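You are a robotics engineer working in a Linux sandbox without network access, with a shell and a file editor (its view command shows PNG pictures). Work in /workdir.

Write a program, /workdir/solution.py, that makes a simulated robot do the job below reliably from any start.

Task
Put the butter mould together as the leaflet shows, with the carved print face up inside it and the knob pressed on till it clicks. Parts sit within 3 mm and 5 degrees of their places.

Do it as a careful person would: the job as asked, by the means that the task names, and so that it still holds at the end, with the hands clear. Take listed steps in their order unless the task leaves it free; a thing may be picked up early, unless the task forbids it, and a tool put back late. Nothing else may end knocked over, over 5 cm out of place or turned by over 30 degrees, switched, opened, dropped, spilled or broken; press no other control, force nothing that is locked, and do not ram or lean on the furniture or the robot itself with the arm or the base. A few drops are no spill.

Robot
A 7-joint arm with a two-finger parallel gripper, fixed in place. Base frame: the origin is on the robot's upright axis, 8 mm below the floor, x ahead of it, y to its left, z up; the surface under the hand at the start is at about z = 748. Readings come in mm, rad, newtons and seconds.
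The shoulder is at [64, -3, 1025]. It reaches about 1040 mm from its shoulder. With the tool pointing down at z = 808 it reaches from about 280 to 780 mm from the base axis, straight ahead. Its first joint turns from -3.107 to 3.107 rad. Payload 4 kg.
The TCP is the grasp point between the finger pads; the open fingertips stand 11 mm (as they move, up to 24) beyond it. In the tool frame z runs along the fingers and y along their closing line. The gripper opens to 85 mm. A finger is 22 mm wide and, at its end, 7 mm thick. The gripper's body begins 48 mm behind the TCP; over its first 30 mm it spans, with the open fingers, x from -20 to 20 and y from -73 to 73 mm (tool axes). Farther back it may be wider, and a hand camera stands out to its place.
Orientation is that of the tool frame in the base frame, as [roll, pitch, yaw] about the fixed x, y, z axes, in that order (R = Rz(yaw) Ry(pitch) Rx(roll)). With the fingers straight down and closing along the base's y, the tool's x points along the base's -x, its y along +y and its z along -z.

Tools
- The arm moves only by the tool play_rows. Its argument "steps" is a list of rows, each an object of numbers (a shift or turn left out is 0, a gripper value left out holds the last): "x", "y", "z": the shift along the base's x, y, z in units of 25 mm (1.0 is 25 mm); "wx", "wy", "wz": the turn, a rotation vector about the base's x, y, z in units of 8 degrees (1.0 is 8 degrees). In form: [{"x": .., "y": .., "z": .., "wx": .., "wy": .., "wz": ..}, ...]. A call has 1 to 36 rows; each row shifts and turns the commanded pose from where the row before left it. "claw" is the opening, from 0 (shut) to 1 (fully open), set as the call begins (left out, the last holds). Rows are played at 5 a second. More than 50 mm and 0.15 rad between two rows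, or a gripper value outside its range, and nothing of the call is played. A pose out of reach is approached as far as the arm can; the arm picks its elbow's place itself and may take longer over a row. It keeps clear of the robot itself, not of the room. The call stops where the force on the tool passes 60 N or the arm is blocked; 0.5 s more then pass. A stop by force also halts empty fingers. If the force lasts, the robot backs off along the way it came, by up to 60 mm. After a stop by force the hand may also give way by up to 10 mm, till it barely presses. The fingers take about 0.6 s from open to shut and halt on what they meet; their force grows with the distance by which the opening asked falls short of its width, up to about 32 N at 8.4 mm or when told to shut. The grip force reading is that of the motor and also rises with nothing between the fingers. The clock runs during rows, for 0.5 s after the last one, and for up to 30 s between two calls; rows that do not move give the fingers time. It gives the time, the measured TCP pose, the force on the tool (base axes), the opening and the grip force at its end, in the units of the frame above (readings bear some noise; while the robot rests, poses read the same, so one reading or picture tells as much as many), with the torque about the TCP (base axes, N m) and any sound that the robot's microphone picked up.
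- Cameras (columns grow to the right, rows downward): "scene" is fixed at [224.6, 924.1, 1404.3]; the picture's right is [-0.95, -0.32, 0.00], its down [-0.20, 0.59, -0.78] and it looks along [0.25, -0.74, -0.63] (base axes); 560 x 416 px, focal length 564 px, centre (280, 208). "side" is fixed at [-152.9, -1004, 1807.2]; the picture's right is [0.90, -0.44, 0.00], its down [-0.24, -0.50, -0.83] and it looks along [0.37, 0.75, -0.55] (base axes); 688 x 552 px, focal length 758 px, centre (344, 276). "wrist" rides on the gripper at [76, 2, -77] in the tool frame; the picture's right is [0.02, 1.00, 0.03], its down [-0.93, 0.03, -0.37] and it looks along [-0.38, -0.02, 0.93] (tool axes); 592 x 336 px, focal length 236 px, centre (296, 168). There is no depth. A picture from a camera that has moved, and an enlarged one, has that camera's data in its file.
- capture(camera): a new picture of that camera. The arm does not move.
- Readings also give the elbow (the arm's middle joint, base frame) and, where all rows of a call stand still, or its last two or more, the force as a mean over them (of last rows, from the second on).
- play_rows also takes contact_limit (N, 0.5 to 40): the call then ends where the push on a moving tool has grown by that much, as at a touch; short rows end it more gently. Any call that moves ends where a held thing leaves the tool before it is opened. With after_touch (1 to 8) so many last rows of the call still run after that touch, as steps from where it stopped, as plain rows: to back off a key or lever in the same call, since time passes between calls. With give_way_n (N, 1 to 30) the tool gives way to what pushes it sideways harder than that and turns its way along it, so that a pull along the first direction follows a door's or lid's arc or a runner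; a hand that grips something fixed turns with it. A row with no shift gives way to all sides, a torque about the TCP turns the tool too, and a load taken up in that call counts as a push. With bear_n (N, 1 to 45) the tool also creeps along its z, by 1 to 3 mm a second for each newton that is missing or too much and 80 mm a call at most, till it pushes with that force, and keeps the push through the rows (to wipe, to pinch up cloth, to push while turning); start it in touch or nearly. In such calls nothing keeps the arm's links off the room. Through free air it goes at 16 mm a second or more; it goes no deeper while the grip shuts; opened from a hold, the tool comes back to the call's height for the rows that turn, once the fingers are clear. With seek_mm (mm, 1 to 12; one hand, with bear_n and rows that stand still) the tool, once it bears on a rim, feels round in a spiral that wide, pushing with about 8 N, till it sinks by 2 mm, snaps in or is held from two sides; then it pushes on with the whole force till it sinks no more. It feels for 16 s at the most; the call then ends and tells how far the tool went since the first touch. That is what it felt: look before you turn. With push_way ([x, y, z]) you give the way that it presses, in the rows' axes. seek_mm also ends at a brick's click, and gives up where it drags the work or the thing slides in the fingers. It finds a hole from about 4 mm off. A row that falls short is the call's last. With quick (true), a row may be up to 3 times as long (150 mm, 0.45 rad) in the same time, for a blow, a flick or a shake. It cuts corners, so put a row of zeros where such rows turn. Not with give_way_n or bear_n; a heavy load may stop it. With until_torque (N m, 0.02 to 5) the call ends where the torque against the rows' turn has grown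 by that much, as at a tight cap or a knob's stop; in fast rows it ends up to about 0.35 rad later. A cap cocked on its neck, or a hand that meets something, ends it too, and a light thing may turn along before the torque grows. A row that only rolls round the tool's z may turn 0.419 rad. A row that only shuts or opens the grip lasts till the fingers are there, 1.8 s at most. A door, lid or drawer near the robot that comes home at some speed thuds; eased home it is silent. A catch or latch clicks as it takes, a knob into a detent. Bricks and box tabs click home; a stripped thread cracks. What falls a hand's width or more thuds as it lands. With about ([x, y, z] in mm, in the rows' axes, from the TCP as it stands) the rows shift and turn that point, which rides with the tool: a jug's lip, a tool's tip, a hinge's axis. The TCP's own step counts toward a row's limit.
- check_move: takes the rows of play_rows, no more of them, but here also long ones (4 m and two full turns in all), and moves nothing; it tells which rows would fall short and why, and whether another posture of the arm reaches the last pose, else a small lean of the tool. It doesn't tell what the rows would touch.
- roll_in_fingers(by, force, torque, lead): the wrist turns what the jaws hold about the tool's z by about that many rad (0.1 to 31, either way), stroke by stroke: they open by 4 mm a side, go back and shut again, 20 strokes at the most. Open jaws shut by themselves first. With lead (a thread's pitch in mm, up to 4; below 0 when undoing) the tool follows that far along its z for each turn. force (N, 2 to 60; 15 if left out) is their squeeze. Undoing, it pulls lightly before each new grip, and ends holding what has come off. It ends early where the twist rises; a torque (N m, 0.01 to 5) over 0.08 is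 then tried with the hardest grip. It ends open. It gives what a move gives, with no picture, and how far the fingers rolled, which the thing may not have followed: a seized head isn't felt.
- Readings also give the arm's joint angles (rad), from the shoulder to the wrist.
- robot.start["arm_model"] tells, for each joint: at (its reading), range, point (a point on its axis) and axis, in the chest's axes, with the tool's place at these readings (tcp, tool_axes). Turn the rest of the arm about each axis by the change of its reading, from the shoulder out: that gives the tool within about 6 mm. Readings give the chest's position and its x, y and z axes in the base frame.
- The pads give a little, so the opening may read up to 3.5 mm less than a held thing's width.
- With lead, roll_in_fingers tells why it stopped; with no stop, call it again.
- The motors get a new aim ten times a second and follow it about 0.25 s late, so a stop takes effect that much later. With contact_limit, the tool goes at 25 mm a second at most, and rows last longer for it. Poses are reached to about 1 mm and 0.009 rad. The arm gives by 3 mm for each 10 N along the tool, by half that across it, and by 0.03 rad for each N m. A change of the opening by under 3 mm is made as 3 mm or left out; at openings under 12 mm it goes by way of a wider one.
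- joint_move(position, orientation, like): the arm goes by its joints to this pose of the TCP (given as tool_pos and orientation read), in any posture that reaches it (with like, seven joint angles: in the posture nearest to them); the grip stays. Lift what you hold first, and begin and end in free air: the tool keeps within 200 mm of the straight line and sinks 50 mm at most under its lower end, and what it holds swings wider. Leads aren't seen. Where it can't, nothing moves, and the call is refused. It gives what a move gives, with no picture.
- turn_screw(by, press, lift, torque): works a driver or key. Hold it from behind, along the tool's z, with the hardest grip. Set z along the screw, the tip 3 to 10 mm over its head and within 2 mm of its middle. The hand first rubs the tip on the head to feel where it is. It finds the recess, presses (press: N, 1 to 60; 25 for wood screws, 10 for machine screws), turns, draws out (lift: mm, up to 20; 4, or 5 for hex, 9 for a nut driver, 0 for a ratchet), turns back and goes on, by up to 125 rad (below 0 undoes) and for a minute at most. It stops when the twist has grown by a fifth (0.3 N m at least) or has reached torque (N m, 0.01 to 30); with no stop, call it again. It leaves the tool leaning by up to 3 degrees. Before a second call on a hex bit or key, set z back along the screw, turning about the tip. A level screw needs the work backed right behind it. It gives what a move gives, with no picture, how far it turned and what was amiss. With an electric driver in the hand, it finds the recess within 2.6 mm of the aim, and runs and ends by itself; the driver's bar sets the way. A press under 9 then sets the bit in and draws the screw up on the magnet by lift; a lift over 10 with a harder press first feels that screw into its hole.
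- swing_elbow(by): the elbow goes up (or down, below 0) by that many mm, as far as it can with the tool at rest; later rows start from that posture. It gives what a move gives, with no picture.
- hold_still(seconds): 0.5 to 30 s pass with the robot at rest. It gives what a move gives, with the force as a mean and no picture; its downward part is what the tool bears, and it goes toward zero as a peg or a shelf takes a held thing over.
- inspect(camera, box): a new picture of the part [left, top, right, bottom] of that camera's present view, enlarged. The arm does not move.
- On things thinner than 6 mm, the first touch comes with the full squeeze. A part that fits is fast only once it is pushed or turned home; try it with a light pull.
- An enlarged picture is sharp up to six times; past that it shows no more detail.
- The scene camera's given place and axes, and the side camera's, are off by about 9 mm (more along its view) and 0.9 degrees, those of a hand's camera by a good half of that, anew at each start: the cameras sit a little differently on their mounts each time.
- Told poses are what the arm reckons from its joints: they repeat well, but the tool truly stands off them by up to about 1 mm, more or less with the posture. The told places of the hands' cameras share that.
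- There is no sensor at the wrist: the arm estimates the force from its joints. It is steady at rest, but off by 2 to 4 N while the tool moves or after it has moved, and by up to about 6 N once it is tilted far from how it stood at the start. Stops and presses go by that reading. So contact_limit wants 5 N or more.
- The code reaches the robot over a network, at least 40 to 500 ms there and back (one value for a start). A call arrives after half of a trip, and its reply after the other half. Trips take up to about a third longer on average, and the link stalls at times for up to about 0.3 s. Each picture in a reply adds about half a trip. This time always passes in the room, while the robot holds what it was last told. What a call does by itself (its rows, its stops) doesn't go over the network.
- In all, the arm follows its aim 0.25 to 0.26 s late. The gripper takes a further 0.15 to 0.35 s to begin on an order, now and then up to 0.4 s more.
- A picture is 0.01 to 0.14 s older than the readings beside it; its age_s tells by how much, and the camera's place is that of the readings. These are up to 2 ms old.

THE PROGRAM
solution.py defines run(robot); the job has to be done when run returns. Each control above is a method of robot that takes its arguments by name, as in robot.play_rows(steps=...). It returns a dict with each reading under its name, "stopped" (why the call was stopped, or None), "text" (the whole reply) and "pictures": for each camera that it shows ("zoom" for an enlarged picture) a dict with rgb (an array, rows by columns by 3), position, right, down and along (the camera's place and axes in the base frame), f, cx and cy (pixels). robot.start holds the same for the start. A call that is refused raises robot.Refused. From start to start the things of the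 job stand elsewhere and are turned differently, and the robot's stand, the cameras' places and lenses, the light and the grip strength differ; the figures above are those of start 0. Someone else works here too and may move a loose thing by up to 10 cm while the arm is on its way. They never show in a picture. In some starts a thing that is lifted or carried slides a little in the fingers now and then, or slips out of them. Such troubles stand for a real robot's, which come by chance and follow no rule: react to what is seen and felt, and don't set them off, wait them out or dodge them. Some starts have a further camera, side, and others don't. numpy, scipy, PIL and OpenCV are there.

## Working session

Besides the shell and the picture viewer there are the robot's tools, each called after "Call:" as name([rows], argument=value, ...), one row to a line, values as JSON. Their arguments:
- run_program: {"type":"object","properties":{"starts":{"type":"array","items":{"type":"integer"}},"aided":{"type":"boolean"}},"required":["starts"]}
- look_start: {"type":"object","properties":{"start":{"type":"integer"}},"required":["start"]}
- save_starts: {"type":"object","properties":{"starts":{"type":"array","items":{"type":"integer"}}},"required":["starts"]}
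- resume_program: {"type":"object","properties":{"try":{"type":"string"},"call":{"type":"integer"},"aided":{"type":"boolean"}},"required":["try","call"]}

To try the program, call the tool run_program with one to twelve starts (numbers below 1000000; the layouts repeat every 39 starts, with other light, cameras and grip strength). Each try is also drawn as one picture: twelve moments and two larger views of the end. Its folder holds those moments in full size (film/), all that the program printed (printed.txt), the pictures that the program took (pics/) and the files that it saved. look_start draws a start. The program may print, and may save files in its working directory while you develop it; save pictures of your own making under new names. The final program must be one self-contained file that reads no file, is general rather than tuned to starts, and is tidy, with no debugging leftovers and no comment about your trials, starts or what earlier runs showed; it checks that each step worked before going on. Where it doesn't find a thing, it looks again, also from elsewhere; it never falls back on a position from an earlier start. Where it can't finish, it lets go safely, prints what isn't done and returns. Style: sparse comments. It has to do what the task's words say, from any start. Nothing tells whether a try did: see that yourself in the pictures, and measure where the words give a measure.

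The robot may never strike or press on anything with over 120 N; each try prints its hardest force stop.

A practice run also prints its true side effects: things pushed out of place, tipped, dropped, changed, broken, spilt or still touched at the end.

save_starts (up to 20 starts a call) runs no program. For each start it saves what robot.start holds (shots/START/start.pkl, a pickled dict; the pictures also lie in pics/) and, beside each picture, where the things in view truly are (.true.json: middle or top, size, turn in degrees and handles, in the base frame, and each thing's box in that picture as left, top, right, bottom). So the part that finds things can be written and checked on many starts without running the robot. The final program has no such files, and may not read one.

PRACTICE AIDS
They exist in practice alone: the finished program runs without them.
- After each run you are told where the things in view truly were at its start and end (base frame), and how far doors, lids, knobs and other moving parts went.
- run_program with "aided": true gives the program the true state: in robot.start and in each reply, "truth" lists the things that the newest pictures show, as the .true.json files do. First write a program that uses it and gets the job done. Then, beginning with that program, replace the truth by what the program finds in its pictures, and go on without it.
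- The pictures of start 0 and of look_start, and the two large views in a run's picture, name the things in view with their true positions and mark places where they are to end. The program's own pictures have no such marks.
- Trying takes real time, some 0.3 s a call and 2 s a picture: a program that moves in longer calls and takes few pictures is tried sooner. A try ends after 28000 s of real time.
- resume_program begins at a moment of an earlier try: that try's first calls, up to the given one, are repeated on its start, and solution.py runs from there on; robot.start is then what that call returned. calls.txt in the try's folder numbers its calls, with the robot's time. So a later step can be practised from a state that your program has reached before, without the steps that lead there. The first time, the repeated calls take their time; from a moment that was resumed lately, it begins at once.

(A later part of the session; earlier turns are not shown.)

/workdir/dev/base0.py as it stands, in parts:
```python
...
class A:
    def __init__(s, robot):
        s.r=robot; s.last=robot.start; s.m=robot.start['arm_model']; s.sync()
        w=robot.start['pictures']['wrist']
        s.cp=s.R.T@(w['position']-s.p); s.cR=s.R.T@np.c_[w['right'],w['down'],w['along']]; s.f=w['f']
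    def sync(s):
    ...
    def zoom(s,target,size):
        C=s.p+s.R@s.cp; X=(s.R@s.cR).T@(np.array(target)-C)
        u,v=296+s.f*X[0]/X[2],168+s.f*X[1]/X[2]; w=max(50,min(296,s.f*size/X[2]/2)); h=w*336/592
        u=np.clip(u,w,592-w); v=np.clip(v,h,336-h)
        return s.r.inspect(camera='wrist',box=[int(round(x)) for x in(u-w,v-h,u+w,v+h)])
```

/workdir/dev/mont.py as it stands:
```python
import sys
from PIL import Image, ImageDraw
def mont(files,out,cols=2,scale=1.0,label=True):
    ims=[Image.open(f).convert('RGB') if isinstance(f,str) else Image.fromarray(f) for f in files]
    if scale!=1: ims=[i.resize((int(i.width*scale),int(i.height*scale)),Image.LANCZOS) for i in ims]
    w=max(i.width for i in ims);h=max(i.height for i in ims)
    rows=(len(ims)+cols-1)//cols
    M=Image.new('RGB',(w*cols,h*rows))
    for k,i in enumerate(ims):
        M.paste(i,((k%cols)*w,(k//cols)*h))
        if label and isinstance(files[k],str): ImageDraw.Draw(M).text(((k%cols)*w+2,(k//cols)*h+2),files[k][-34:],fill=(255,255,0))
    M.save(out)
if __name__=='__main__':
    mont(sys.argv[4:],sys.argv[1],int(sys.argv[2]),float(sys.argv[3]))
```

```bash
cd /workdir/runs/007_start1/pics; ls *.png | tr '\n' ' '; python3 - <<'E'
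import glob,sys
sys.path.insert(0,'/workdir/dev')
from mont import mont
from PIL import Image
import numpy as np
f=sorted(glob.glob('*zoom.png'))
mont([np.array(Image.open(x))[::-1,::-1].copy() for x in f[:7] if x!=f[0]],'/tmp/m.png',2)
E
grep jm ../printed.txt
```

```text
000_scene.png 000_side.png 000_wrist.png 002_zoom.png 003_zoom.png 004_zoom.png 005_zoom.png 006_zoom.png 007_zoom.png 008_zoom.png 013_wrist.png 014_zoom.png 015_zoom.png 018_wrist.png 019_zoom.png 020_zoom.png 021_zoom.png 023_wrist.png 024_zoom.png 025_zoom.png 026_zoom.png 029_wrist.png 030_zoom.png 032_wrist.png 033_zoom.png 038_wrist.png 039_zoom.png 040_zoom.png 041_zoom.png 043_wrist.png 044_zoom.png 045_zoom.png 046_zoom.png 049_wrist.png 050_zoom.png 051_zoom.png 056_wrist.png 057_zoom.png 059_wrist.png 060_zoom.png 063_wrist.png 064_zoom.png 069_wrist.png 070_zoom.png 071_zoom.png 073_wrist.png 074_zoom.png 075_zoom.png 078_wrist.png 079_zoom.png 081_wrist.png 082_zoom.png jm 8.8 [563.3, 123.7, 999.5] [3.14, 0.002, -1.574] F [-0.6, -0.1, -1.2] T [0.33, 0.03, -0.02] op 85.1 0.1 q [0.255, 0.532, 0.03, 1.288, -0.017, 1.321, -1.799] None 
jm 26.5 [666.1, -159.1, 999.2] [-3.14, 0.173, 0.0] F [-0.8, 1.4, 0.0] T [0.01, -0.05, 0.03] op 85.1 0.0 q [-0.239, 1.131, -0.003, 0.117, 0.047, 2.063, 0.257] None 
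jm 37.8 [477.9, -126.2, 999.9] [-3.14, -0.004, -1.567] F [-0.5, -0.9, -0.4] T [0.53, -0.16, -0.01] op 85.1 0.2 q [-0.422, 0.354, -0.178, 1.585, 0.07, 1.208, -1.339] None 
jm 55.3 [746.3, 140.9, 999.8] [3.142, 0.169, -2.445] F [-1.6, -0.1, -0.3] T [0.38, -0.21, -0.07] op 85.1 0.1 q [0.304, 0.97, 0.613, 0.52, -0.609, 1.595, -2.464] None 
    a.go(a.p*[1,1,0]+[0,0,1000]); a.jm(p*[1,1,0]+[0,0,1000],R)
  File "solution.py", line 19, in jm
```

View /tmp/m.png

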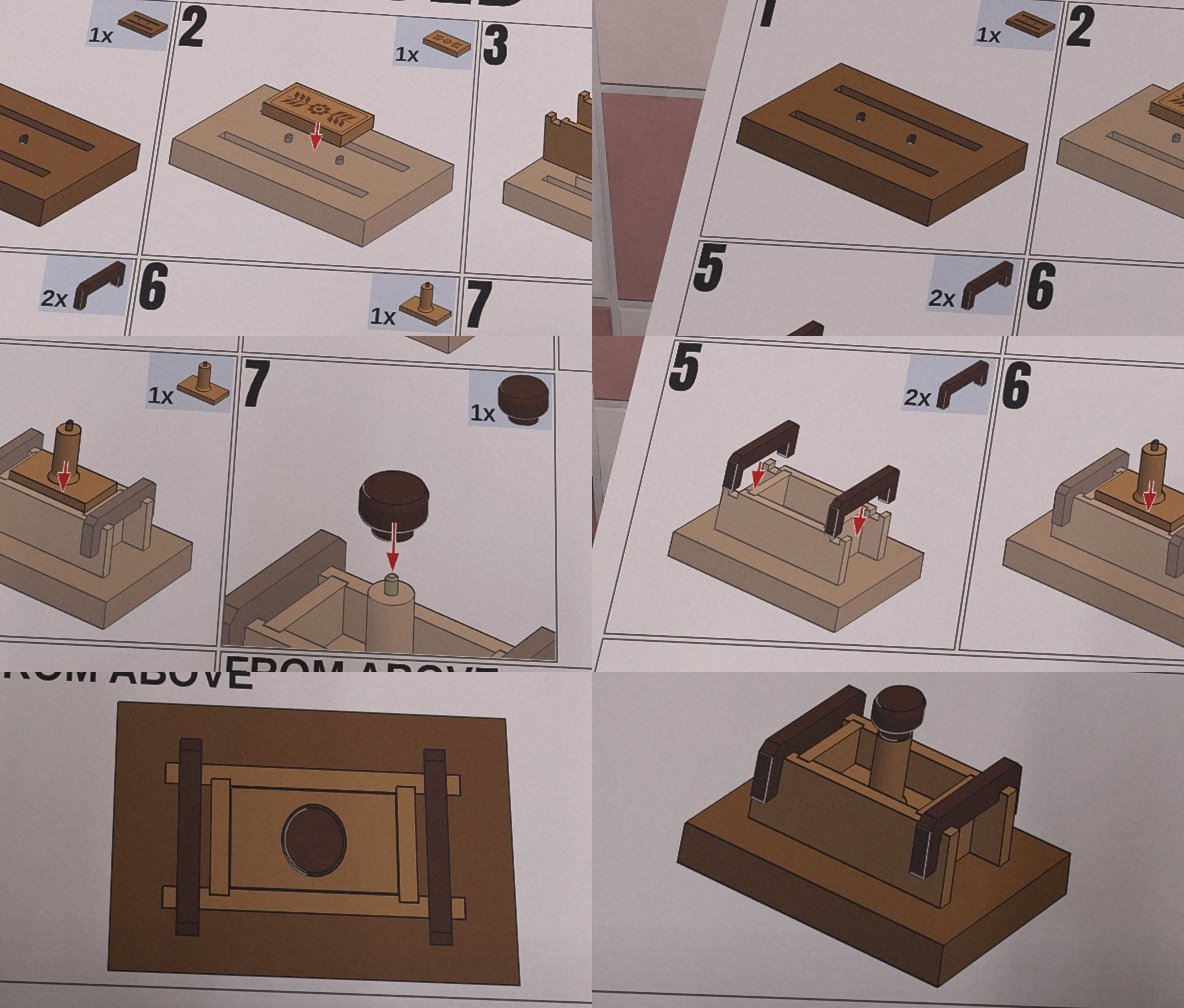

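```bash
cd /workdir/runs/007_start1/pics; python3 /workdir/dev/mont.py /tmp/m.png 2 1 024_zoom.png 025_zoom.png 026_zoom.png 039_zoom.png 044_zoom.png 045_zoom.png 046_zoom.png 050_zoom.png;  python3 /workdir/dev/mont.py /tmp/m2.png 2 1 057_zoom.png 060_zoom.png 064_zoom.png 070_zoom.png 071_zoom.png 074_zoom.png 079_zoom.png 082_zoom.png
```

```text
(no output)
```

View /tmp/m.png

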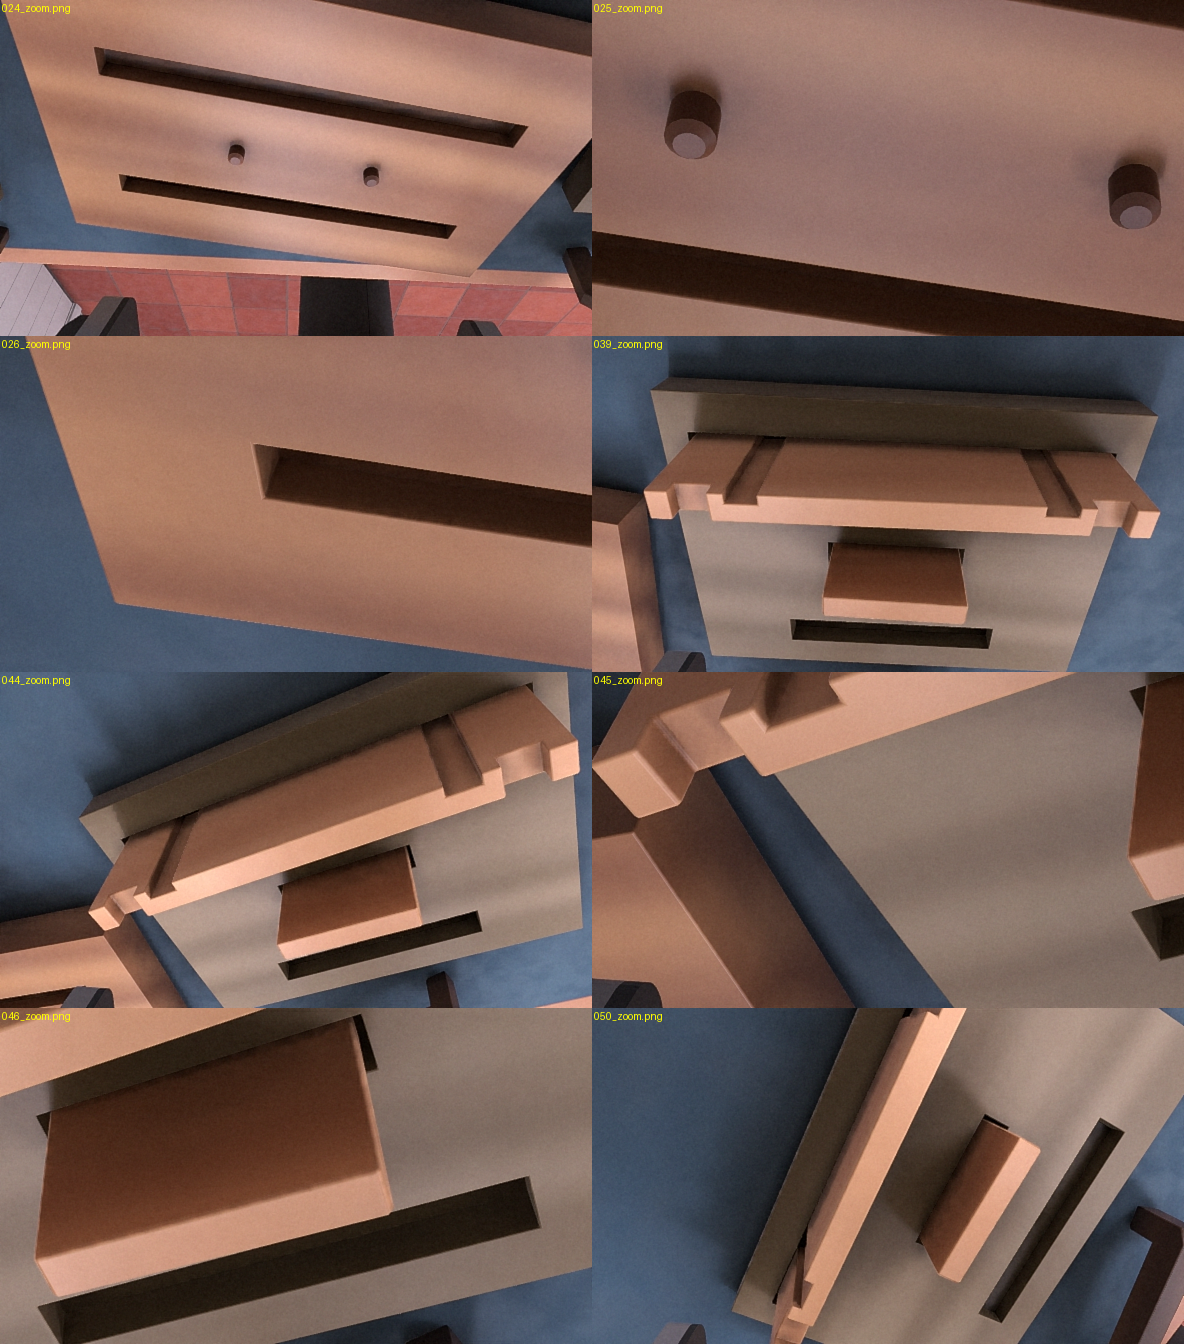

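View /tmp/m2.png

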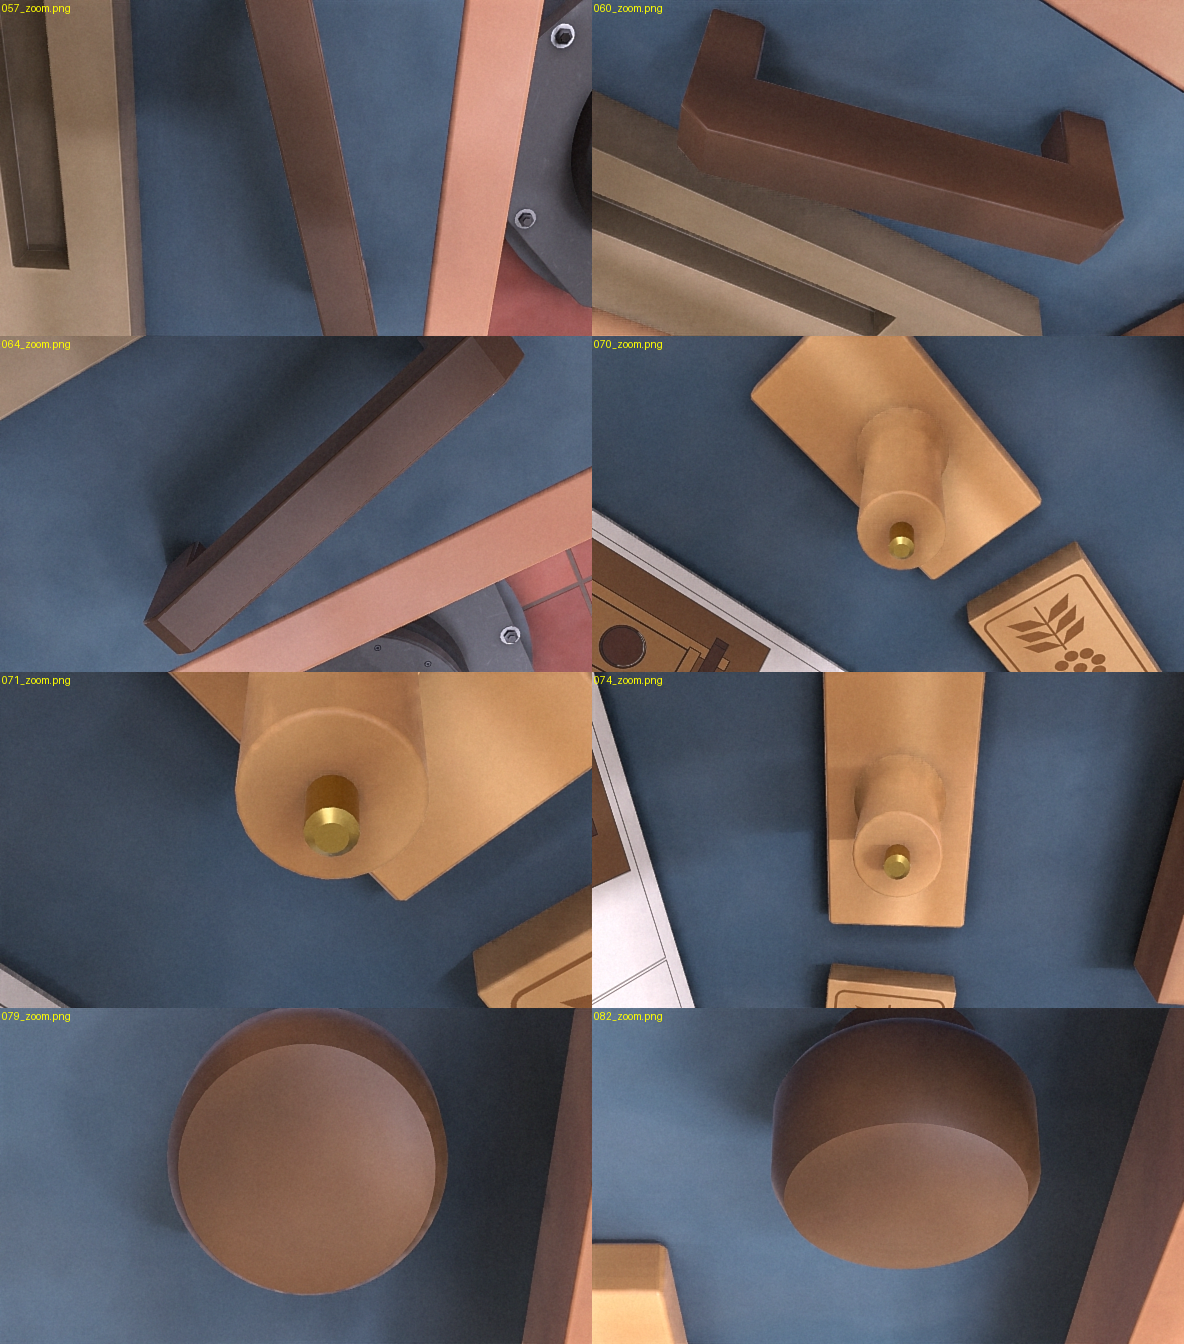

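```bash
cd /workdir; mkdir -p src; cat > src/a_geom.py <<'E'
"""Assemble the butter mould: print, side boards, end boards, yokes, plunger, knob.

Parts are found by fitting their edge models to pictures of the hand camera, which is first
calibrated on the mould base. Lengths are in mm, poses are 4x4 matrices in the base frame.
"""
import itertools

import cv2
import numpy as np
from scipy.spatial import ConvexHull
from scipy.spatial.transform import Rotation

X, Y, Z = np.eye(3)
DEG = np.pi / 180


# ---------------------------------------------------------------- geometry

def pose(at=(0, 0, 0), turn=(0, 0, 0)):
    T = np.eye(4)
    T[:3, :3] = Rotation.from_rotvec(np.array(turn, float)).as_matrix()
    T[:3, 3] = at
    return T


def spin(axis, angle):
    return pose(turn=axis * angle)


def inv(T):
    out = np.eye(4)
    out[:3, :3] = T[:3, :3].T
    out[:3, 3] = -T[:3, :3].T @ T[:3, 3]
    return out


def apply(T, points):
    return np.asarray(points) @ T[:3, :3].T + T[:3, 3]


def shifted(T, by):
    return pose(by) @ T


def moved(T, step):
    """T shifted by step[:3] and turned about its origin by step[3:], both in its own axes."""
    return T @ pose(step[:3], step[3:])


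def offset(A, B):
    D = inv(A) @ B
    return np.r_[D[:3, 3], Rotation.from_matrix(D[:3, :3]).as_rotvec()]


def gap(A, B):
    d = offset(A, B)
    return norm(d[:3]), norm(d[3:])


def heading(T):
    return np.arctan2(T[1, 0], T[0, 0])


def wrap(angle):
    return (angle + np.pi) % (2 * np.pi) - np.pi


def norm(v):
    return np.linalg.norm(v, axis=-1)


def unit(v):
    return v / np.maximum(norm(v), 1e-9)[..., None]


def box(xs, ys, zs):
    return np.array(list(itertools.product(xs, ys, zs)), float)


def prism(outline, ys):
    return np.array([(x, y, z) for x, z in outline for y in ys], float)


def mirrored(points):
    return [points, points * (-1, 1, 1)]


def ring(count):
    a = np.arange(count) * 2 * np.pi / count
    return np.c_[np.cos(a), np.sin(a), 0 * a]


def scatter(points, spacing):
    """Points spread over the surface of a convex solid."""
    out = []
    for a, b, c in points[ConvexHull(points).simplices]:
        n = int(max(norm(b - a), norm(c - a), norm(c - b)) / spacing) + 1
        out += [a + (b - a) * i / n + (c - a) * j / n for i in range(n + 1) for j in range(n + 1 - i)]
    out = np.array(out)
    return out[np.unique(np.round(out / spacing * 1.5), axis=0, return_index=True)[1]]


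class Shape:
    """A union of convex solids and turned (radius, height) profiles, with samples of its edges."""

    def __init__(self, solids=(), turned=(), lines=(), spacing=3.0):
        self.turned = [(np.array(at, float), np.array(profile, float)) for at, profile in turned]
        self.solids = list(solids) + [np.vstack([at + r * ring(12) + z * Z for r, z in profile])
                                      for at, profile in self.turned]
        faces = [np.unique(ConvexHull(s).equations.round(5) + 0.0, axis=0) for s in self.solids]
        self.planes = np.vstack(faces)
        self.first = np.cumsum([0] + [len(f) for f in faces[:-1]])
        self.corners = np.vstack(self.solids)
        self.lo, self.hi = self.corners.min(0), self.corners.max(0)
        self.middle = (self.lo + self.hi) / 2
        self.radius = norm(self.corners - self.middle).max()
        samples = [self._along(a, b, spacing) for s, f in zip(solids, faces) for a, b in self._edges(s, f)]
        for at, profile in self.turned:
            for r, z in profile:
                out = ring(max(12, int(2 * np.pi * r / spacing)))
                samples.append(np.c_[at + r * out + z * Z, np.cross(Z, out)])
        samples = np.vstack(samples)
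        samples = np.vstack([samples[self._is_crease(samples)]] + [self._along(a, b, spacing) for a, b in lines])
        self.edges = samples[np.sort(np.unique(samples[:, :3].round(1), axis=0, return_index=True)[1])]
        skin = np.vstack([scatter(s, 5.0) for s in self.solids])
        self.skin = skin[self.distance(skin) > -0.2]

    @staticmethod
    def _edges(points, planes):
        on = np.abs(points @ planes[:, :3].T + planes[:, 3]) < 1e-2
        return [(points[i], points[j]) for i, j in itertools.combinations(range(len(points)), 2)
                if (on[i] & on[j]).sum() >= 2]

    @staticmethod
    def _along(a, b, spacing):
        a, b = np.array(a, float), np.array(b, float)
        n = max(1, int(norm(b - a) / spacing))
        return np.c_[a + np.outer((np.arange(n) + 0.5) / n, b - a), np.tile(unit(b - a), (n, 1))]

    def _is_crease(self, samples):
        t = samples[:, 3:]
        u = unit(np.cross(t, (0.31, 0.57, 0.76)))
        around = ring(24)
        probes = samples[:, None, :3] + 0.5 * (around[:, :1] * u[:, None] + around[:, 1:2] * np.cross(t, u)[:, None])
        inside = (self.distance(probes.reshape(-1, 3)) < 1e-3).reshape(len(t), -1).mean(1)
        return (inside < 0.44) | ((inside > 0.6) & (inside < 0.9))

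    def distance(self, points):
        """A lower bound of the distance to the shape; below zero inside it."""
        d = points @ self.planes[:, :3].T + self.planes[:, 3]
        return np.maximum.reduceat(d, self.first, axis=1).min(1)

    def hides(self, eye, points, grow=-0.15):
        d0 = self.planes[:, :3] @ eye + self.planes[:, 3] - grow
        slope = (points - eye) @ self.planes[:, :3].T
        t = -d0 / np.where(np.abs(slope) < 1e-9, 1e-9, slope)
        enter = np.maximum.reduceat(np.where(slope <= -1e-9, t, 0), self.first, axis=1)
        leave = np.minimum.reduceat(np.where(slope > -1e-9, t, 1), self.first, axis=1)
        return (enter < np.minimum(leave, 1)).any(1)

    def outline(self, eye):
        """Edge samples (point, direction), with the sides of turned pieces as seen from eye."""
        samples = [self.edges]
        for at, profile in self.turned:
            to_eye = (eye - at) * (1, 1, 0)
            for (r0, z0), (r1, z1) in zip(profile, profile[1:]):
                if z1 - z0 > 2.5:
                    cos = (r0 + (r1 - r0) / (z1 - z0) * (eye[2] - at[2] - z0)) / max(norm(to_eye), 1e-6)
                    for side in (-1, 1) if abs(cos) < 0.95 else ():
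                        out = cos * unit(to_eye) + side * np.sqrt(1 - cos ** 2) * np.cross(Z, unit(to_eye))
                        samples.append(self._along(at + r0 * out + z0 * Z, at + r1 * out + z1 * Z, 2.0))
        return np.vstack(samples)


def slotted(length, width, height, floor, slots):
    """The solids of a slab with lengthwise slots (y, length, width), in order of y."""
    xs, zs = (-length / 2, length / 2), (floor, height)
    solids, y0 = [box(xs, (-width / 2, width / 2), (0, floor))], -width / 2
    for y, long, wide in slots:
        solids += [box(xs, (y0, y - wide / 2), zs)]
        solids += mirrored(box((long / 2, length / 2), (y - wide / 2, y + wide / 2), zs))
        y0 = y + wide / 2
    return solids + [box(xs, (y0, width / 2), zs)]
E
cat > src/b_parts.py <<'E'


# ---------------------------------------------------------------- the parts

BASE_TOP, SLOT_FLOOR, SLOT_Y = 34.0, 20.0, 36.0
BLOCK_TOP, BLOCK_FLOOR = 22.0, 9.0
GROOVE_X, NOTCH_X, NOTCH_FLOOR = 61.0, 80.0, 62.0
PEG = [(3.5, 34), (3.5, 42), (2.2, 44)]

SHAPES = {
    "base": Shape(slotted(260, 156, BASE_TOP, SLOT_FLOOR, [(-SLOT_Y, 196, 14), (SLOT_Y, 196, 14)]),
                  [((-30, 0, 0), PEG), ((30, 0, 0), PEG)], spacing=4.0),
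    "block": Shape(slotted(224, 160, BLOCK_TOP, BLOCK_FLOOR, [(-55, 117, 17), (0, 70, 15), (55, 197, 15)]), spacing=4.0),
    "print": Shape([box((-54, 54), (-29, 29), (0, 16))]),
    "side board": Shape([box((-54, 54), (-6, 6), (0, 70))]
                        + mirrored(box((54, 68), (-6, 2), (0, 70)))
                        + mirrored(box((68, 72), (-6, 6), (0, 70)))
                        + mirrored(box((72, 88), (-6, 6), (0, NOTCH_FLOOR)))
                        + mirrored(box((88, 97), (-6, 6), (0, 70))), spacing=2.0),
    "end board": Shape([box((-33.5, 33.5), (-6, 6), (0, 60))], spacing=2.0),
    "yoke": Shape([prism([(-57, 27), (-57, 40), (-50, 47), (50, 47), (57, 40), (57, 27)], (-7, 7))]
                  + mirrored(box((43, 57), (-7, 7), (0, 27))), spacing=2.0),
    "plunger": Shape([box((-54, 54), (-29, 29), (0, 12))],
                     [((0, 0, 0), [(14, 12), (14, 77)]), ((0, 0, 0), [(4, 77), (4, 85), (2.5, 87)])]),
    "knob": Shape(turned=[((0, 0, 0), [(13, 0), (13, 10)]), ((0, 0, 0), [(18, 10), (21, 14), (21, 28), (18, 32)])],
                  spacing=2.0),
}
E
cat > dev/load.py <<'E'
import json,glob,sys,os
import numpy as np
from PIL import Image
def pic(path):
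    d=json.load(open(path[:-4]+'.json'))
    d={k:(np.array(v) if isinstance(v,list) else v) for k,v in d.items()}
    d['rgb']=np.array(Image.open(path).convert('RGB')); return d
def lib(*names):
    g={}
    files=[f'/workdir/src/{n}' for n in names] if names else sorted(glob.glob('/workdir/src/*.py'))
    for f in files: exec(compile(open(f).read(),f,'exec'),g)
    return g
E
python3 - <<'E'
import sys,time; sys.path.insert(0,'dev')
from load import *
t=time.time(); g=lib(); print(time.time()-t)
for k,s in g['SHAPES'].items(): print(k,len(s.edges),len(s.planes),len(s.skin))
import cv2,scipy; print(cv2.__version__,scipy.__version__,np.__version__)
E
pip list 2>/dev/null
```

```text
0.9918944835662842
base 954 100 13004
block 866 66 12102
print 240 6 1296
side board 924 54 3246
end board 276 6 884
yoke 428 20 881
plunger 318 46 1798
knob 310 52 625
4.12.0 1.16.1 2.3.5
```

```bash
cd /workdir; python3 - <<'E'
import re
s=open('src/a_geom.py').read()
s=s.replace('''    """T shifted by step[:3] and turned about its origin by step[3:], both in its own axes."""
    return T @ pose(step[:3], step[3:])


def offset(A, B):
    D = inv(A) @ B
    return np.r_[D[:3, 3], Rotation.from_matrix(D[:3, :3]).as_rotvec()]
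''','''    """T shifted by step[:3] and turned about its own origin by the rotation vector step[3:]."""
    return pose(T[:3, 3] + step[:3], step[3:]) @ pose(-T[:3, 3]) @ T


def offset(A, B):
    return np.r_[B[:3, 3] - A[:3, 3], Rotation.from_matrix(B[:3, :3] @ A[:3, :3].T).as_rotvec()]
''')
open('src/a_geom.py','w').write(s)
E
cat > src/c_fit.py <<'E'


# ---------------------------------------------------------------- fitting models to pictures

class Part:
    def __init__(self, kind, T, shape=None):
        self.kind, self.T, self.shape = kind, T, shape or SHAPES[kind]
        self.score = 0.0

    def at(self, T):
        return Part(self.kind, T, self.shape)

    @property
    def middle(self):
        return apply(self.T, self.shape.middle)

    @property
    def corners(self):
        return apply(self.T, self.shape.corners)

    def distance(self, points):
        return self.shape.distance(apply(inv(self.T), points))

    def hides(self, eye, points, grow=-0.15):
        ray, centre = points - eye, self.middle - eye
        nearest = np.clip(ray @ centre / (ray * ray).sum(1), 0, 1)
        near = norm(ray * nearest[:, None] - centre) < self.shape.radius + 2 * abs(grow)
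        hidden = np.zeros(len(points), bool)
        if near.any():
            back = inv(self.T)
            hidden[near] = self.shape.hides(apply(back, eye), apply(back, points[near]), grow)
        return hidden


def camera_pose(picture):
    T = np.eye(4)
    T[:3, :3] = Rotation.from_matrix(np.c_[picture["right"], picture["down"], picture["along"]]).as_matrix()
    T[:3, 3] = picture["position"]
    return T


class View:
    """A picture, the camera's told pose, its correction, and what rode in front of the lens."""

    def __init__(self, picture, fix=None, screens=()):
        self.told, self.fix, self.screens = camera_pose(picture), np.eye(4) if fix is None else fix, list(screens)
        self.f, self.centre = picture["f"], np.array([picture["cx"], picture["cy"]]) - 0.5
        self.image = cv2.GaussianBlur(np.asarray(picture["rgb"], np.float32), (0, 0), 0.7)
        self.size = np.array(self.image.shape[1::-1])

    @property
    def T(self):
        return self.told @ self.fix

    def project(self, points):
        local = apply(inv(self.T), points)
        return self.centre + self.f * local[:, :2] / np.maximum(local[:, 2:], 1.0), local

    def sees(self, points, others=()):
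        uv, local = self.project(points)
        seen = (local[:, 2] > 20) & (uv > 4).all(1) & (uv < self.size - 5).all(1)
        eye = self.T[:3, 3]
        for part, grow in [(p, -0.15) for p in others] + [(p, 2.0) for p in self.screens]:
            if seen.any():
                seen[seen] = ~part.hides(eye, points[seen], grow)
        return seen

    def colours(self, uv):
        uv = np.asarray(uv, np.float32)
        flat = uv.reshape(len(uv), -1, 2)
        return cv2.remap(self.image, flat, None, cv2.INTER_LINEAR,
                         borderMode=cv2.BORDER_REPLICATE).reshape(uv.shape[:-1] + (3,))

    def edge_samples(self, part, others):
        """The part's edge samples that this picture shows, in the part's frame."""
        samples = part.shape.outline(apply(inv(part.T), self.T[:3, 3]))
        return samples[self.sees(apply(part.T, samples[:, :3]), [part] + others)]

    def match(self, part, samples, reach):
        """For each sample, how far (px) across its edge the picture shows one, and how clearly."""
        points = apply(part.T, samples[:, :3])
        uv, local = self.project(points)
        scale = self.f / local[:, 2]
        along = self.project(points + samples[:, 3:] @ part.T[:3, :3].T)[0] - uv
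        foreshortened = norm(along) / scale
        along = unit(along)
        across = along[:, ::-1] * (1, -1)
        span = np.clip(reach * scale, 1.6, 30)
        n = int(span.max()) + 2
        steps = np.arange(-n - 1, n + 2.0)
        strip = self.colours(uv[:, None, None] + steps[:, None, None] * across[:, None, None]
                             + np.array([-2.4, -0.8, 0.8, 2.4])[:, None] * along[:, None, None])
        profile = strip.mean(2)
        level = profile.mean(2)
        slope = norm(profile[:, 2:] - profile[:, :-2]) / (level[:, 2:] + level[:, :-2] + 160)
        ripple = norm(strip[:, 1:-1, 2:].mean(2) - strip[:, 1:-1, :2].mean(2)) / (2 * level[:, 1:-1] + 160)
        before, here, after = slope[:, :-2], slope[:, 1:-1], slope[:, 2:]
        place = steps[2:-2] + np.clip(0.5 * (after - before) / np.maximum(2 * here - before - after, 1e-6), -0.5, 0.5)
        clear = np.maximum(here - 0.5 * ripple[:, 1:-1] - 0.008, 0)
        clear = clear / (clear + 0.03) * ((here >= before) & (here > after) & (np.abs(place) < span[:, None]))
        best = (clear * np.exp(-(place / span[:, None]) ** 2)).argmax(1)
        rows = np.arange(len(best))
        lever = np.c_[across, -(across * local[:, :2]).sum(1) / local[:, 2]] * scale[:, None]
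        return place[rows, best], clear[rows, best] * np.minimum(1, 2 * foreshortened), scale, lever, points, local


def fit(parts, views, others=(), slack=(8, 8, 0.3, 0.003, 0.003, 0.1), reaches=(3, 2, 1.2, 0.7, 0.5), calibrate=False):
    """Refine the parts' poses, and on request the camera's correction, by the pictures' edges.

    slack is how far (x, y, z and turns about them) a part may be from its present pose.
    """
    others = [p for p in others if p not in parts]
    starts, count = [p.T for p in parts], 6 * len(parts)
    slacks = np.broadcast_to(np.array(slack, float), (len(parts), 6)).ravel()
    drifts = [np.eye(4) for _ in views]
    fix = views[0].fix
    if calibrate:
        slacks = np.r_[slacks, (8, 8, 8, 0.02, 0.02, 0.02), (0.25, 0.25, 0.25, 0.0006, 0.0006, 0.0006) * len(views)]
    for k, reach in enumerate(reaches):
        if k % 2 == 0:
            shown = [[v.edge_samples(p, [q for q in parts if q is not p] + others) for p in parts] for v in views]
        rows, misses, weights, widths = [], [], [], []
        for i, view in enumerate(views):
            for j, part in enumerate(parts):
                if len(shown[i][j]) == 0:
                    continue
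                miss, clear, scale, lever, points, local = view.match(part, shown[i][j], reach)
                J = np.zeros((len(miss), len(slacks)))
                push = lever @ view.T[:3, :3].T
                J[:, 6 * j:6 * j + 6] = np.c_[push, np.cross(points - part.T[:3, 3], push)]
                if calibrate:
                    own = count + 6 + 6 * i
                    J[:, count:count + 6] = J[:, own:own + 6] = -np.c_[lever, np.cross(local, lever)]
                rows.append(J)
                misses.append(miss)
                weights.append(clear / (0.8 ** 2 + (0.5 * scale) ** 2))
                widths.append(np.maximum(1.2, reach * scale))
        if not rows:
            break
        J, miss, weight, width = np.vstack(rows), np.hstack(misses), np.hstack(weights), np.hstack(widths)
        now = [offset(s, p.T) for s, p in zip(starts, parts)]
        if calibrate:
            now += [offset(np.eye(4), T) for T in [fix] + drifts]
        step = np.zeros(len(slacks))
        for tight in (1.0, 0.6, 0.4, 0.4):
            w = weight / (1 + ((miss - J @ step) / (tight * width)) ** 2) ** 2
            step = np.linalg.solve(J.T @ (J * w[:, None]) + np.diag(slacks ** -2.0),
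                                   J.T @ (w * miss) - np.hstack(now) / slacks ** 2)
        steps = step.reshape(-1, 6)
        for part, s in zip(parts, steps):
            part.T = moved(part.T, s)
        if calibrate:
            fix = moved(fix, steps[len(parts)])
            drifts = [moved(T, s) for T, s in zip(drifts, steps[len(parts) + 1:])]
            for view, drift in zip(views, drifts):
                view.fix = fix @ drift
    for part in parts:
        part.score = agreement(part, views, [q for q in parts if q is not part] + others)
    return fix


def agreement(part, views, others=(), tolerance=0.6):
    """The share of the part's visible edges that the pictures show in place."""
    found, total = 0.0, 8.0
    for view in views:
        samples = view.edge_samples(part, list(others))
        if len(samples):
            _, clear, *_ = view.match(part, samples, tolerance)
            found += np.minimum(1, 3 * clear).sum()
            total += len(samples)
    return found / total
E
cat > dev/draw.py <<'E'
import numpy as np, cv2
from PIL import Image
def overlay(g,view,parts,others=(),up=2,reach=1.0):
    im=cv2.resize(np.clip(view.image,0,255).astype(np.uint8),None,fx=up,fy=up,interpolation=cv2.INTER_CUBIC)
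    for p in parts:
        s=view.edge_samples(p,[q for q in list(parts)+list(others) if q is not p])
        if not len(s): continue
        miss,clear,scale,*_=view.match(p,s,reach)
        uv=view.project(g['apply'](p.T,s[:,:3]))[0]
        for (u,v),m,c,sc in zip(uv,miss,clear,scale):
            col=(0,255,0) if c>0.2 and abs(m)<max(0.8,0.4*sc) else (255,255,0) if c>0.2 else (255,0,0)
            cv2.circle(im,(int(round(((u+.5)*up-.5)*8)),int(round(((v+.5)*up-.5)*8))),7,col,-1,cv2.LINE_AA,3)
    return im
E
cat > dev/measure1.py <<'E'
import sys,time; sys.path.insert(0,'/workdir/dev')
from load import *; from draw import *; from mont import mont
g=lib(); globals().update(g)
D='/workdir/runs/007_start1/pics/'
def V(n): return View(pic(glob.glob(D+'%03d_*.png'%n)[0]))
views=[V(n) for n in (13,18,23,29,32)]
base=Part('base',pose((561,112,732),Z*84*DEG))
for v in views:
    b=base.at(base.T); fit([b],[v],slack=(10,10,10,.02,.02,.05),reaches=(10,8,6,4,3,2,1.2,.7)); print(offset(base.T,b.T).round(3),b.score)
t=time.time()
fix=fit([base],views,slack=(10,10,10,.0003,.0003,.1),reaches=(10,10,8,8,6,4,3,2,1.2,.7,.5),calibrate=True)
print(time.time()-t,offset(np.eye(4),fix).round(4),base.T[:3,3],heading(base.T)/DEG,base.score)
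for v in views: print(offset(fix,v.fix).round(4))
mont([overlay(g,v,[base],up=1) for v in views[:4]],'/tmp/m.png',2)
E
python3 dev/measure1.py
```

```text
[-4.930e+00 -2.519e+00 -4.892e+00 -2.000e-03  6.000e-03 -3.000e-03] 0.7891893846390048
[ 2.231e+00 -3.868e+00 -4.822e+00  2.000e-03 -1.000e-02 -2.000e-03] 0.7917653730144791
[-7.370e-01 -4.450e+00 -5.087e+00  1.000e-02 -1.000e-03 -9.000e-03] 0.8688157783663571
[ 4.219e+00  2.536e+00 -4.481e+00  4.000e-03 -7.000e-03 -2.000e-03] 0.7745408146423127
[ 4.20e+00 -8.09e-01 -5.46e+00 -4.00e-03 -1.10e-02 -9.00e-03] 0.7911121385376657
0.29405927658081055 [-4.8188e+00  3.2321e+00 -4.8396e+00 -5.3000e-03 -1.3000e-03  8.2000e-03] [560.7734645  112.11989411 733.4944165 ] 83.38011831245194 0.8144127978822284
[-6.720e-02  1.014e-01 -3.490e-02 -2.000e-04 -1.000e-04  0.000e+00]
[ 1.462e-01  2.390e-02 -9.660e-02 -1.000e-04  2.000e-04  1.000e-04]
[-0.0322  0.0914 -0.0355 -0.0001  0.     -0.0001]
[-0.0176 -0.0602  0.0857  0.0001 -0.0001  0.0001]
[-3.390e-02 -1.534e-01  7.650e-02  3.000e-04  0.000e+00 -1.000e-04]
```

View /tmp/m.png

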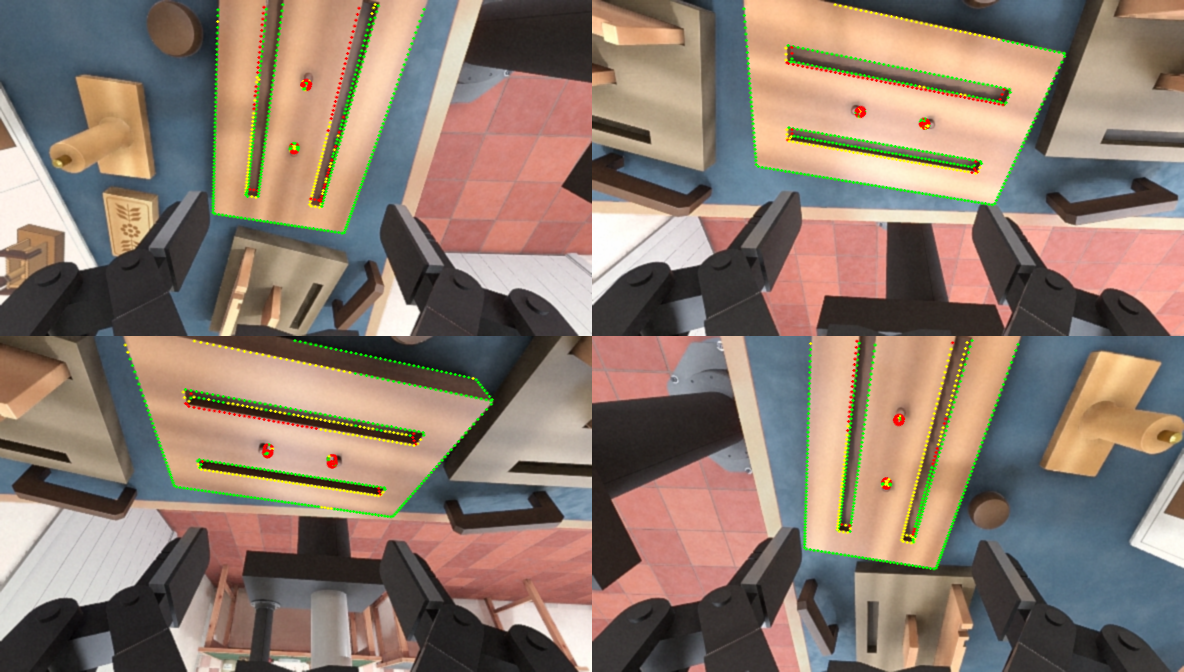

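```bash
cd /workdir; cat > dev/shapefit.py <<'E'
import numpy as np
def shapefit(g,part,views,others=(),sym=(1,1,0),reaches=(2.5,2,1.5,1,0.7,0.5,0.5),calibrate=False,tilt=0.0005,fixed=()):
    moved,apply,norm,unit=g['moved'],g['apply'],g['norm'],g['unit']
    S=[v.edge_samples(part,list(others)) for v in views]
    keys={}; B=[]
    for s in S:
        ent=[]
        for i,r in enumerate(s):
            p,t=r[:3],r[3:]; done=False
            for at,prof in part.shape.turned:
                rad=norm((p-at)[:2]); out=unit((p-at)*(1,1,0)); tan=np.cross((0,0,1),out)
                if abs(t@tan)>0.999:
                    for r0,z0 in prof:
                        if abs(rad-r0)<.01 and abs(p[2]-z0)<.01 and not done:
                            ent+= [(i,('r',r0),out),(i,('z',round(z0,2)),np.array([0,0,1.]))]; done=True
                elif abs(t@tan)<.001 and rad<=prof[:,0].max()+.01 and prof[0,1]<=p[2]<=prof[-1,1] and not done and rad>prof[:,0].min()-.01:
                    if abs(t[2])>.999: ent.append((i,('r',round(rad,2)),out))
                    done=True
                if done:
                    if at[0]: ent.append((i,('at',abs(at[0])),np.array([np.sign(at[0]),0,0])))
                    break
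            if not done and abs(t).max()>.999:
                for k in range(3):
                    if abs(t[k])<.01: ent.append((i,('xyz'[k],round(abs(p[k]) if sym[k] else p[k],2)),np.eye(3)[k]*(np.sign(p[k]) if sym[k] else 1)))
        for e in ent: keys.setdefault(e[1],len(keys))
        B.append(ent)
    K=len(keys); D=[]
    for s,ent in zip(S,B):
        d=np.zeros((len(s),3,K))
        for i,k,v in ent: d[i,:,keys[k]]+=v
        D.append(d)
    th=np.zeros(K); n=6+6+K+6*len(views); T0=part.T; fix=views[0].fix; drift=[np.eye(4) for v in views]; fix0=fix
    sl=np.r_[5,5,5,tilt,tilt,.05,np.array([8,8,8,.02,.02,.02])*(1 if calibrate else 1e-4),[0.003 if k in fixed else 2 for k in keys],[.15,.15,.15,.0004,.0004,.0004]*len(views)]
    for reach in reaches:
        Js,ms,ws,wd=[],[],[],[]
        for i,(v,s,d) in enumerate(zip(views,S,D)):
            if not len(s): continue
            s=s.copy(); s[:,:3]+=d@th
            miss,clear,scale,lever,pts,loc=v.match(part,s,reach)
            J=np.zeros((len(s),n)); push=lever@v.T[:3,:3].T
            J[:,:6]=np.c_[push,np.cross(pts-part.T[:3,3],push)]
            J[:,6:12]=J[:,12+K+6*i:18+K+6*i]=-np.c_[lever,np.cross(loc,lever)]
            J[:,12:12+K]=np.einsum('ni,nik->nk',push@part.T[:3,:3],d)
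            Js.append(J);ms.append(miss);ws.append(clear/(0.5**2+(0.2*scale)**2));wd.append(np.maximum(1.2,reach*scale))
        J,m,w0,wd=np.vstack(Js),np.hstack(ms),np.hstack(ws),np.hstack(wd)
        now=np.r_[g['offset'](T0,part.T),g['offset'](fix0,fix),th,np.hstack([g['offset'](np.eye(4),d) for d in drift])]
        st=np.zeros(n)
        for tight in(1,.6,.4,.4):
            w=w0/(1+((m-J@st)/(tight*wd))**2)**2
            H=J.T@(J*w[:,None])+np.diag(sl**-2.); st=np.linalg.solve(H,J.T@(w*m)-now/sl**2)
        part.T=moved(part.T,st[:6]); fix=moved(fix,st[6:12]); th+=st[12:12+K]
        for i,v in enumerate(views):
            drift[i]=moved(drift[i],st[12+K+6*i:18+K+6*i]); v.fix=fix@drift[i]
    sd=np.sqrt(np.diag(np.linalg.inv(H)))[12:12+K]
    print(part.kind,part.T[:3,3].round(2),round(g['heading'](part.T)*57.296,2),'tilt',part.T[:2,2].round(4),' '.join('%s%g:%.2f(%.2f)'%(k[0],k[1],k[1]+th[i],sd[i]) for k,i in sorted(keys.items()) if sd[i]<1))
    return fix
E
cat > dev/measure1.py <<'E'
import sys,time; sys.path.insert(0,'/workdir/dev')
from load import *; from draw import *; from mont import mont; from shapefit import shapefit
g=lib(); globals().update(g)
D='/workdir/runs/007_start1/pics/'
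def V(n,fix=None): return View(pic(glob.glob(D+'%03d_*.png'%n)[0]),fix)
views=[V(n) for n in (13,18,23,29,32)]
base=Part('base',pose((561,112,732),Z*84*DEG))
fix=fit([base],views,slack=(10,10,10,.0003,.0003,.1),reaches=(10,10,8,8,6,4,3,2,1.2,.7,.5),calibrate=True)
views=[V(n,fix) for n in (13,18,23,29,32,14,15,19,20,21,24,25,26,30,33)]
fix=shapefit(g,base,views,calibrate=True,reaches=(5,4,3,2,2,1.5,1,.7,.5),fixed=[('z',0)])
print(offset(np.eye(4),fix).round(4))
out=[overlay(g,views[k],[base],up=1) for k in (10,11)]
blk=Part('block',pose((608,-163,732),Z*-88*DEG)); sb=Part('side board',pose((663,-161,741),Z*-88*DEG)); eb=Part('end board',pose((608,-163,741),Z*-90*DEG))
views=[V(n,fix) for n in (38,39,40,41,43,44,45,46,49,50,51,56,59,60,63)]
fit([blk,sb,eb],views,slack=(3,3,2,.003,.003,.03))
shapefit(g,blk,views,[sb,eb],sym=(1,0,0),fixed=[('z',0),('y',80)]); shapefit(g,sb,views,[blk,eb],sym=(1,0,0),fixed=[('z',70),('y',-6)],tilt=.01); shapefit(g,eb,views,[sb,blk],fixed=[('z',60)],tilt=.01)
out+=[overlay(g,views[k],[blk,sb,eb],up=1) for k in (2,5)]
yk=Part('yoke',pose((476,-146,732),Z*-73*DEG)); views=[V(n,fix) for n in (56,57,59,60,63,64,49)]
fit([yk],views,slack=(3,3,2,.001,.001,.03)); shapefit(g,yk,views,fixed=[('z',0)],reaches=(4,3,2,1.5,1,.7,.5))
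out+=[overlay(g,views[k],[yk],up=1) for k in (3,)]
pl=Part('plunger',pose((755,151,732),Z*86*DEG)); views=[V(n,fix) for n in (69,70,71,73,74,75,78,81,13,32,29)]
fit([pl],views,slack=(3,3,.5,.001,.001,.03)); shapefit(g,pl,views,fixed=[('z',0)],reaches=(4,3,2,1.5,1,.7,.5))
out+=[overlay(g,views[k],[pl],up=1) for k in (1,2)]
kn=Part('knob',pose((673,50,732))); views=[V(n,fix) for n in (78,79,81,82,73,69,13,32)]
fit([kn],views,slack=(3,3,.5,.001,.001,.03)); shapefit(g,kn,views,fixed=[('z',0)],reaches=(3,2,1.5,1,.7,.5))
out+=[overlay(g,views[k],[kn],up=1) for k in (3,)]
mont(out,'/tmp/m.png',2)
E
python3 dev/measure1.py
```

```text
base [560.68 112.16 734.37] 83.7 tilt [-0.0006  0.0007] at30:31.12(0.29) r2.2:0.00(0.05) r3.5:-0.01(0.03) x98:97.95(0.92) y29:29.82(0.28) y43:42.52(0.40) y78:78.35(0.74) z0:0.00(0.00) z20:23.28(0.29) z34:33.46(0.35) z42:40.22(0.44) z44:40.26(0.44)
[-7.9633e+00  4.8757e+00 -5.8483e+00 -2.6000e-03  1.0100e-02  5.7000e-03]
block [ 608.93 -162.77  732.97] -88.42 tilt [-0.0025  0.0003] x35:34.19(0.08) x58.5:60.12(0.05) x98.5:99.35(0.18) x112:112.29(0.05) y-80:-80.71(0.07) y-63.5:-63.56(0.07) y-46.5:-47.65(0.07) y-7.5:-7.87(0.15) y7.5:6.69(0.07) y47.5:47.80(0.16) y62.5:61.90(0.05) y80:80.00(0.00) z0:0.00(0.00) z9:8.89(0.11) z22:21.27(0.09)
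side board [ 663.8  -161.28  740.95] -87.91 tilt [-0.0025 -0.0016] x54:54.74(0.04) x68:67.58(0.05) x72:73.73(0.06) x88:88.80(0.06) x97:97.28(0.06) y-6:-6.00(0.00) y2:1.56(0.04) y6:5.61(0.02) z62:62.11(0.06) z70:70.00(0.00)
end board [ 608.82 -163.37  740.76] -89.42 tilt [-0.0094  0.0034] x33.5:33.42(0.03) y6:5.60(0.02) z60:60.00(0.00)
yoke [ 475.72 -145.93  732.58] -73.22 tilt [-0.0008 -0.0001] x43:43.08(0.07) x50:50.41(0.09) x57:56.84(0.06) y7:6.89(0.02) z0:0.00(0.00) z27:24.24(0.12) z40:40.25(0.20) z47:46.12(0.11)
plunger [754.98 150.54 733.86] 85.63 tilt [-0.0001  0.0015] r2.5:3.87(0.04) r4:3.82(0.03) r14:13.97(0.02) x54:53.98(0.04) y29:28.99(0.03) z0:0.00(0.00) z12:10.80(0.11) z77:74.42(0.12) z85:84.41(0.14) z87:84.47(0.14)
knob [673.04  49.11 731.39] -0.04 tilt [0. 0.] r13:11.58(0.18) r18:18.97(0.03) r21:21.03(0.03) z0:0.00(0.00) z10:10.99(0.16) z14:13.39(0.18) z28:26.52(0.18) z32:30.73(0.14)
```

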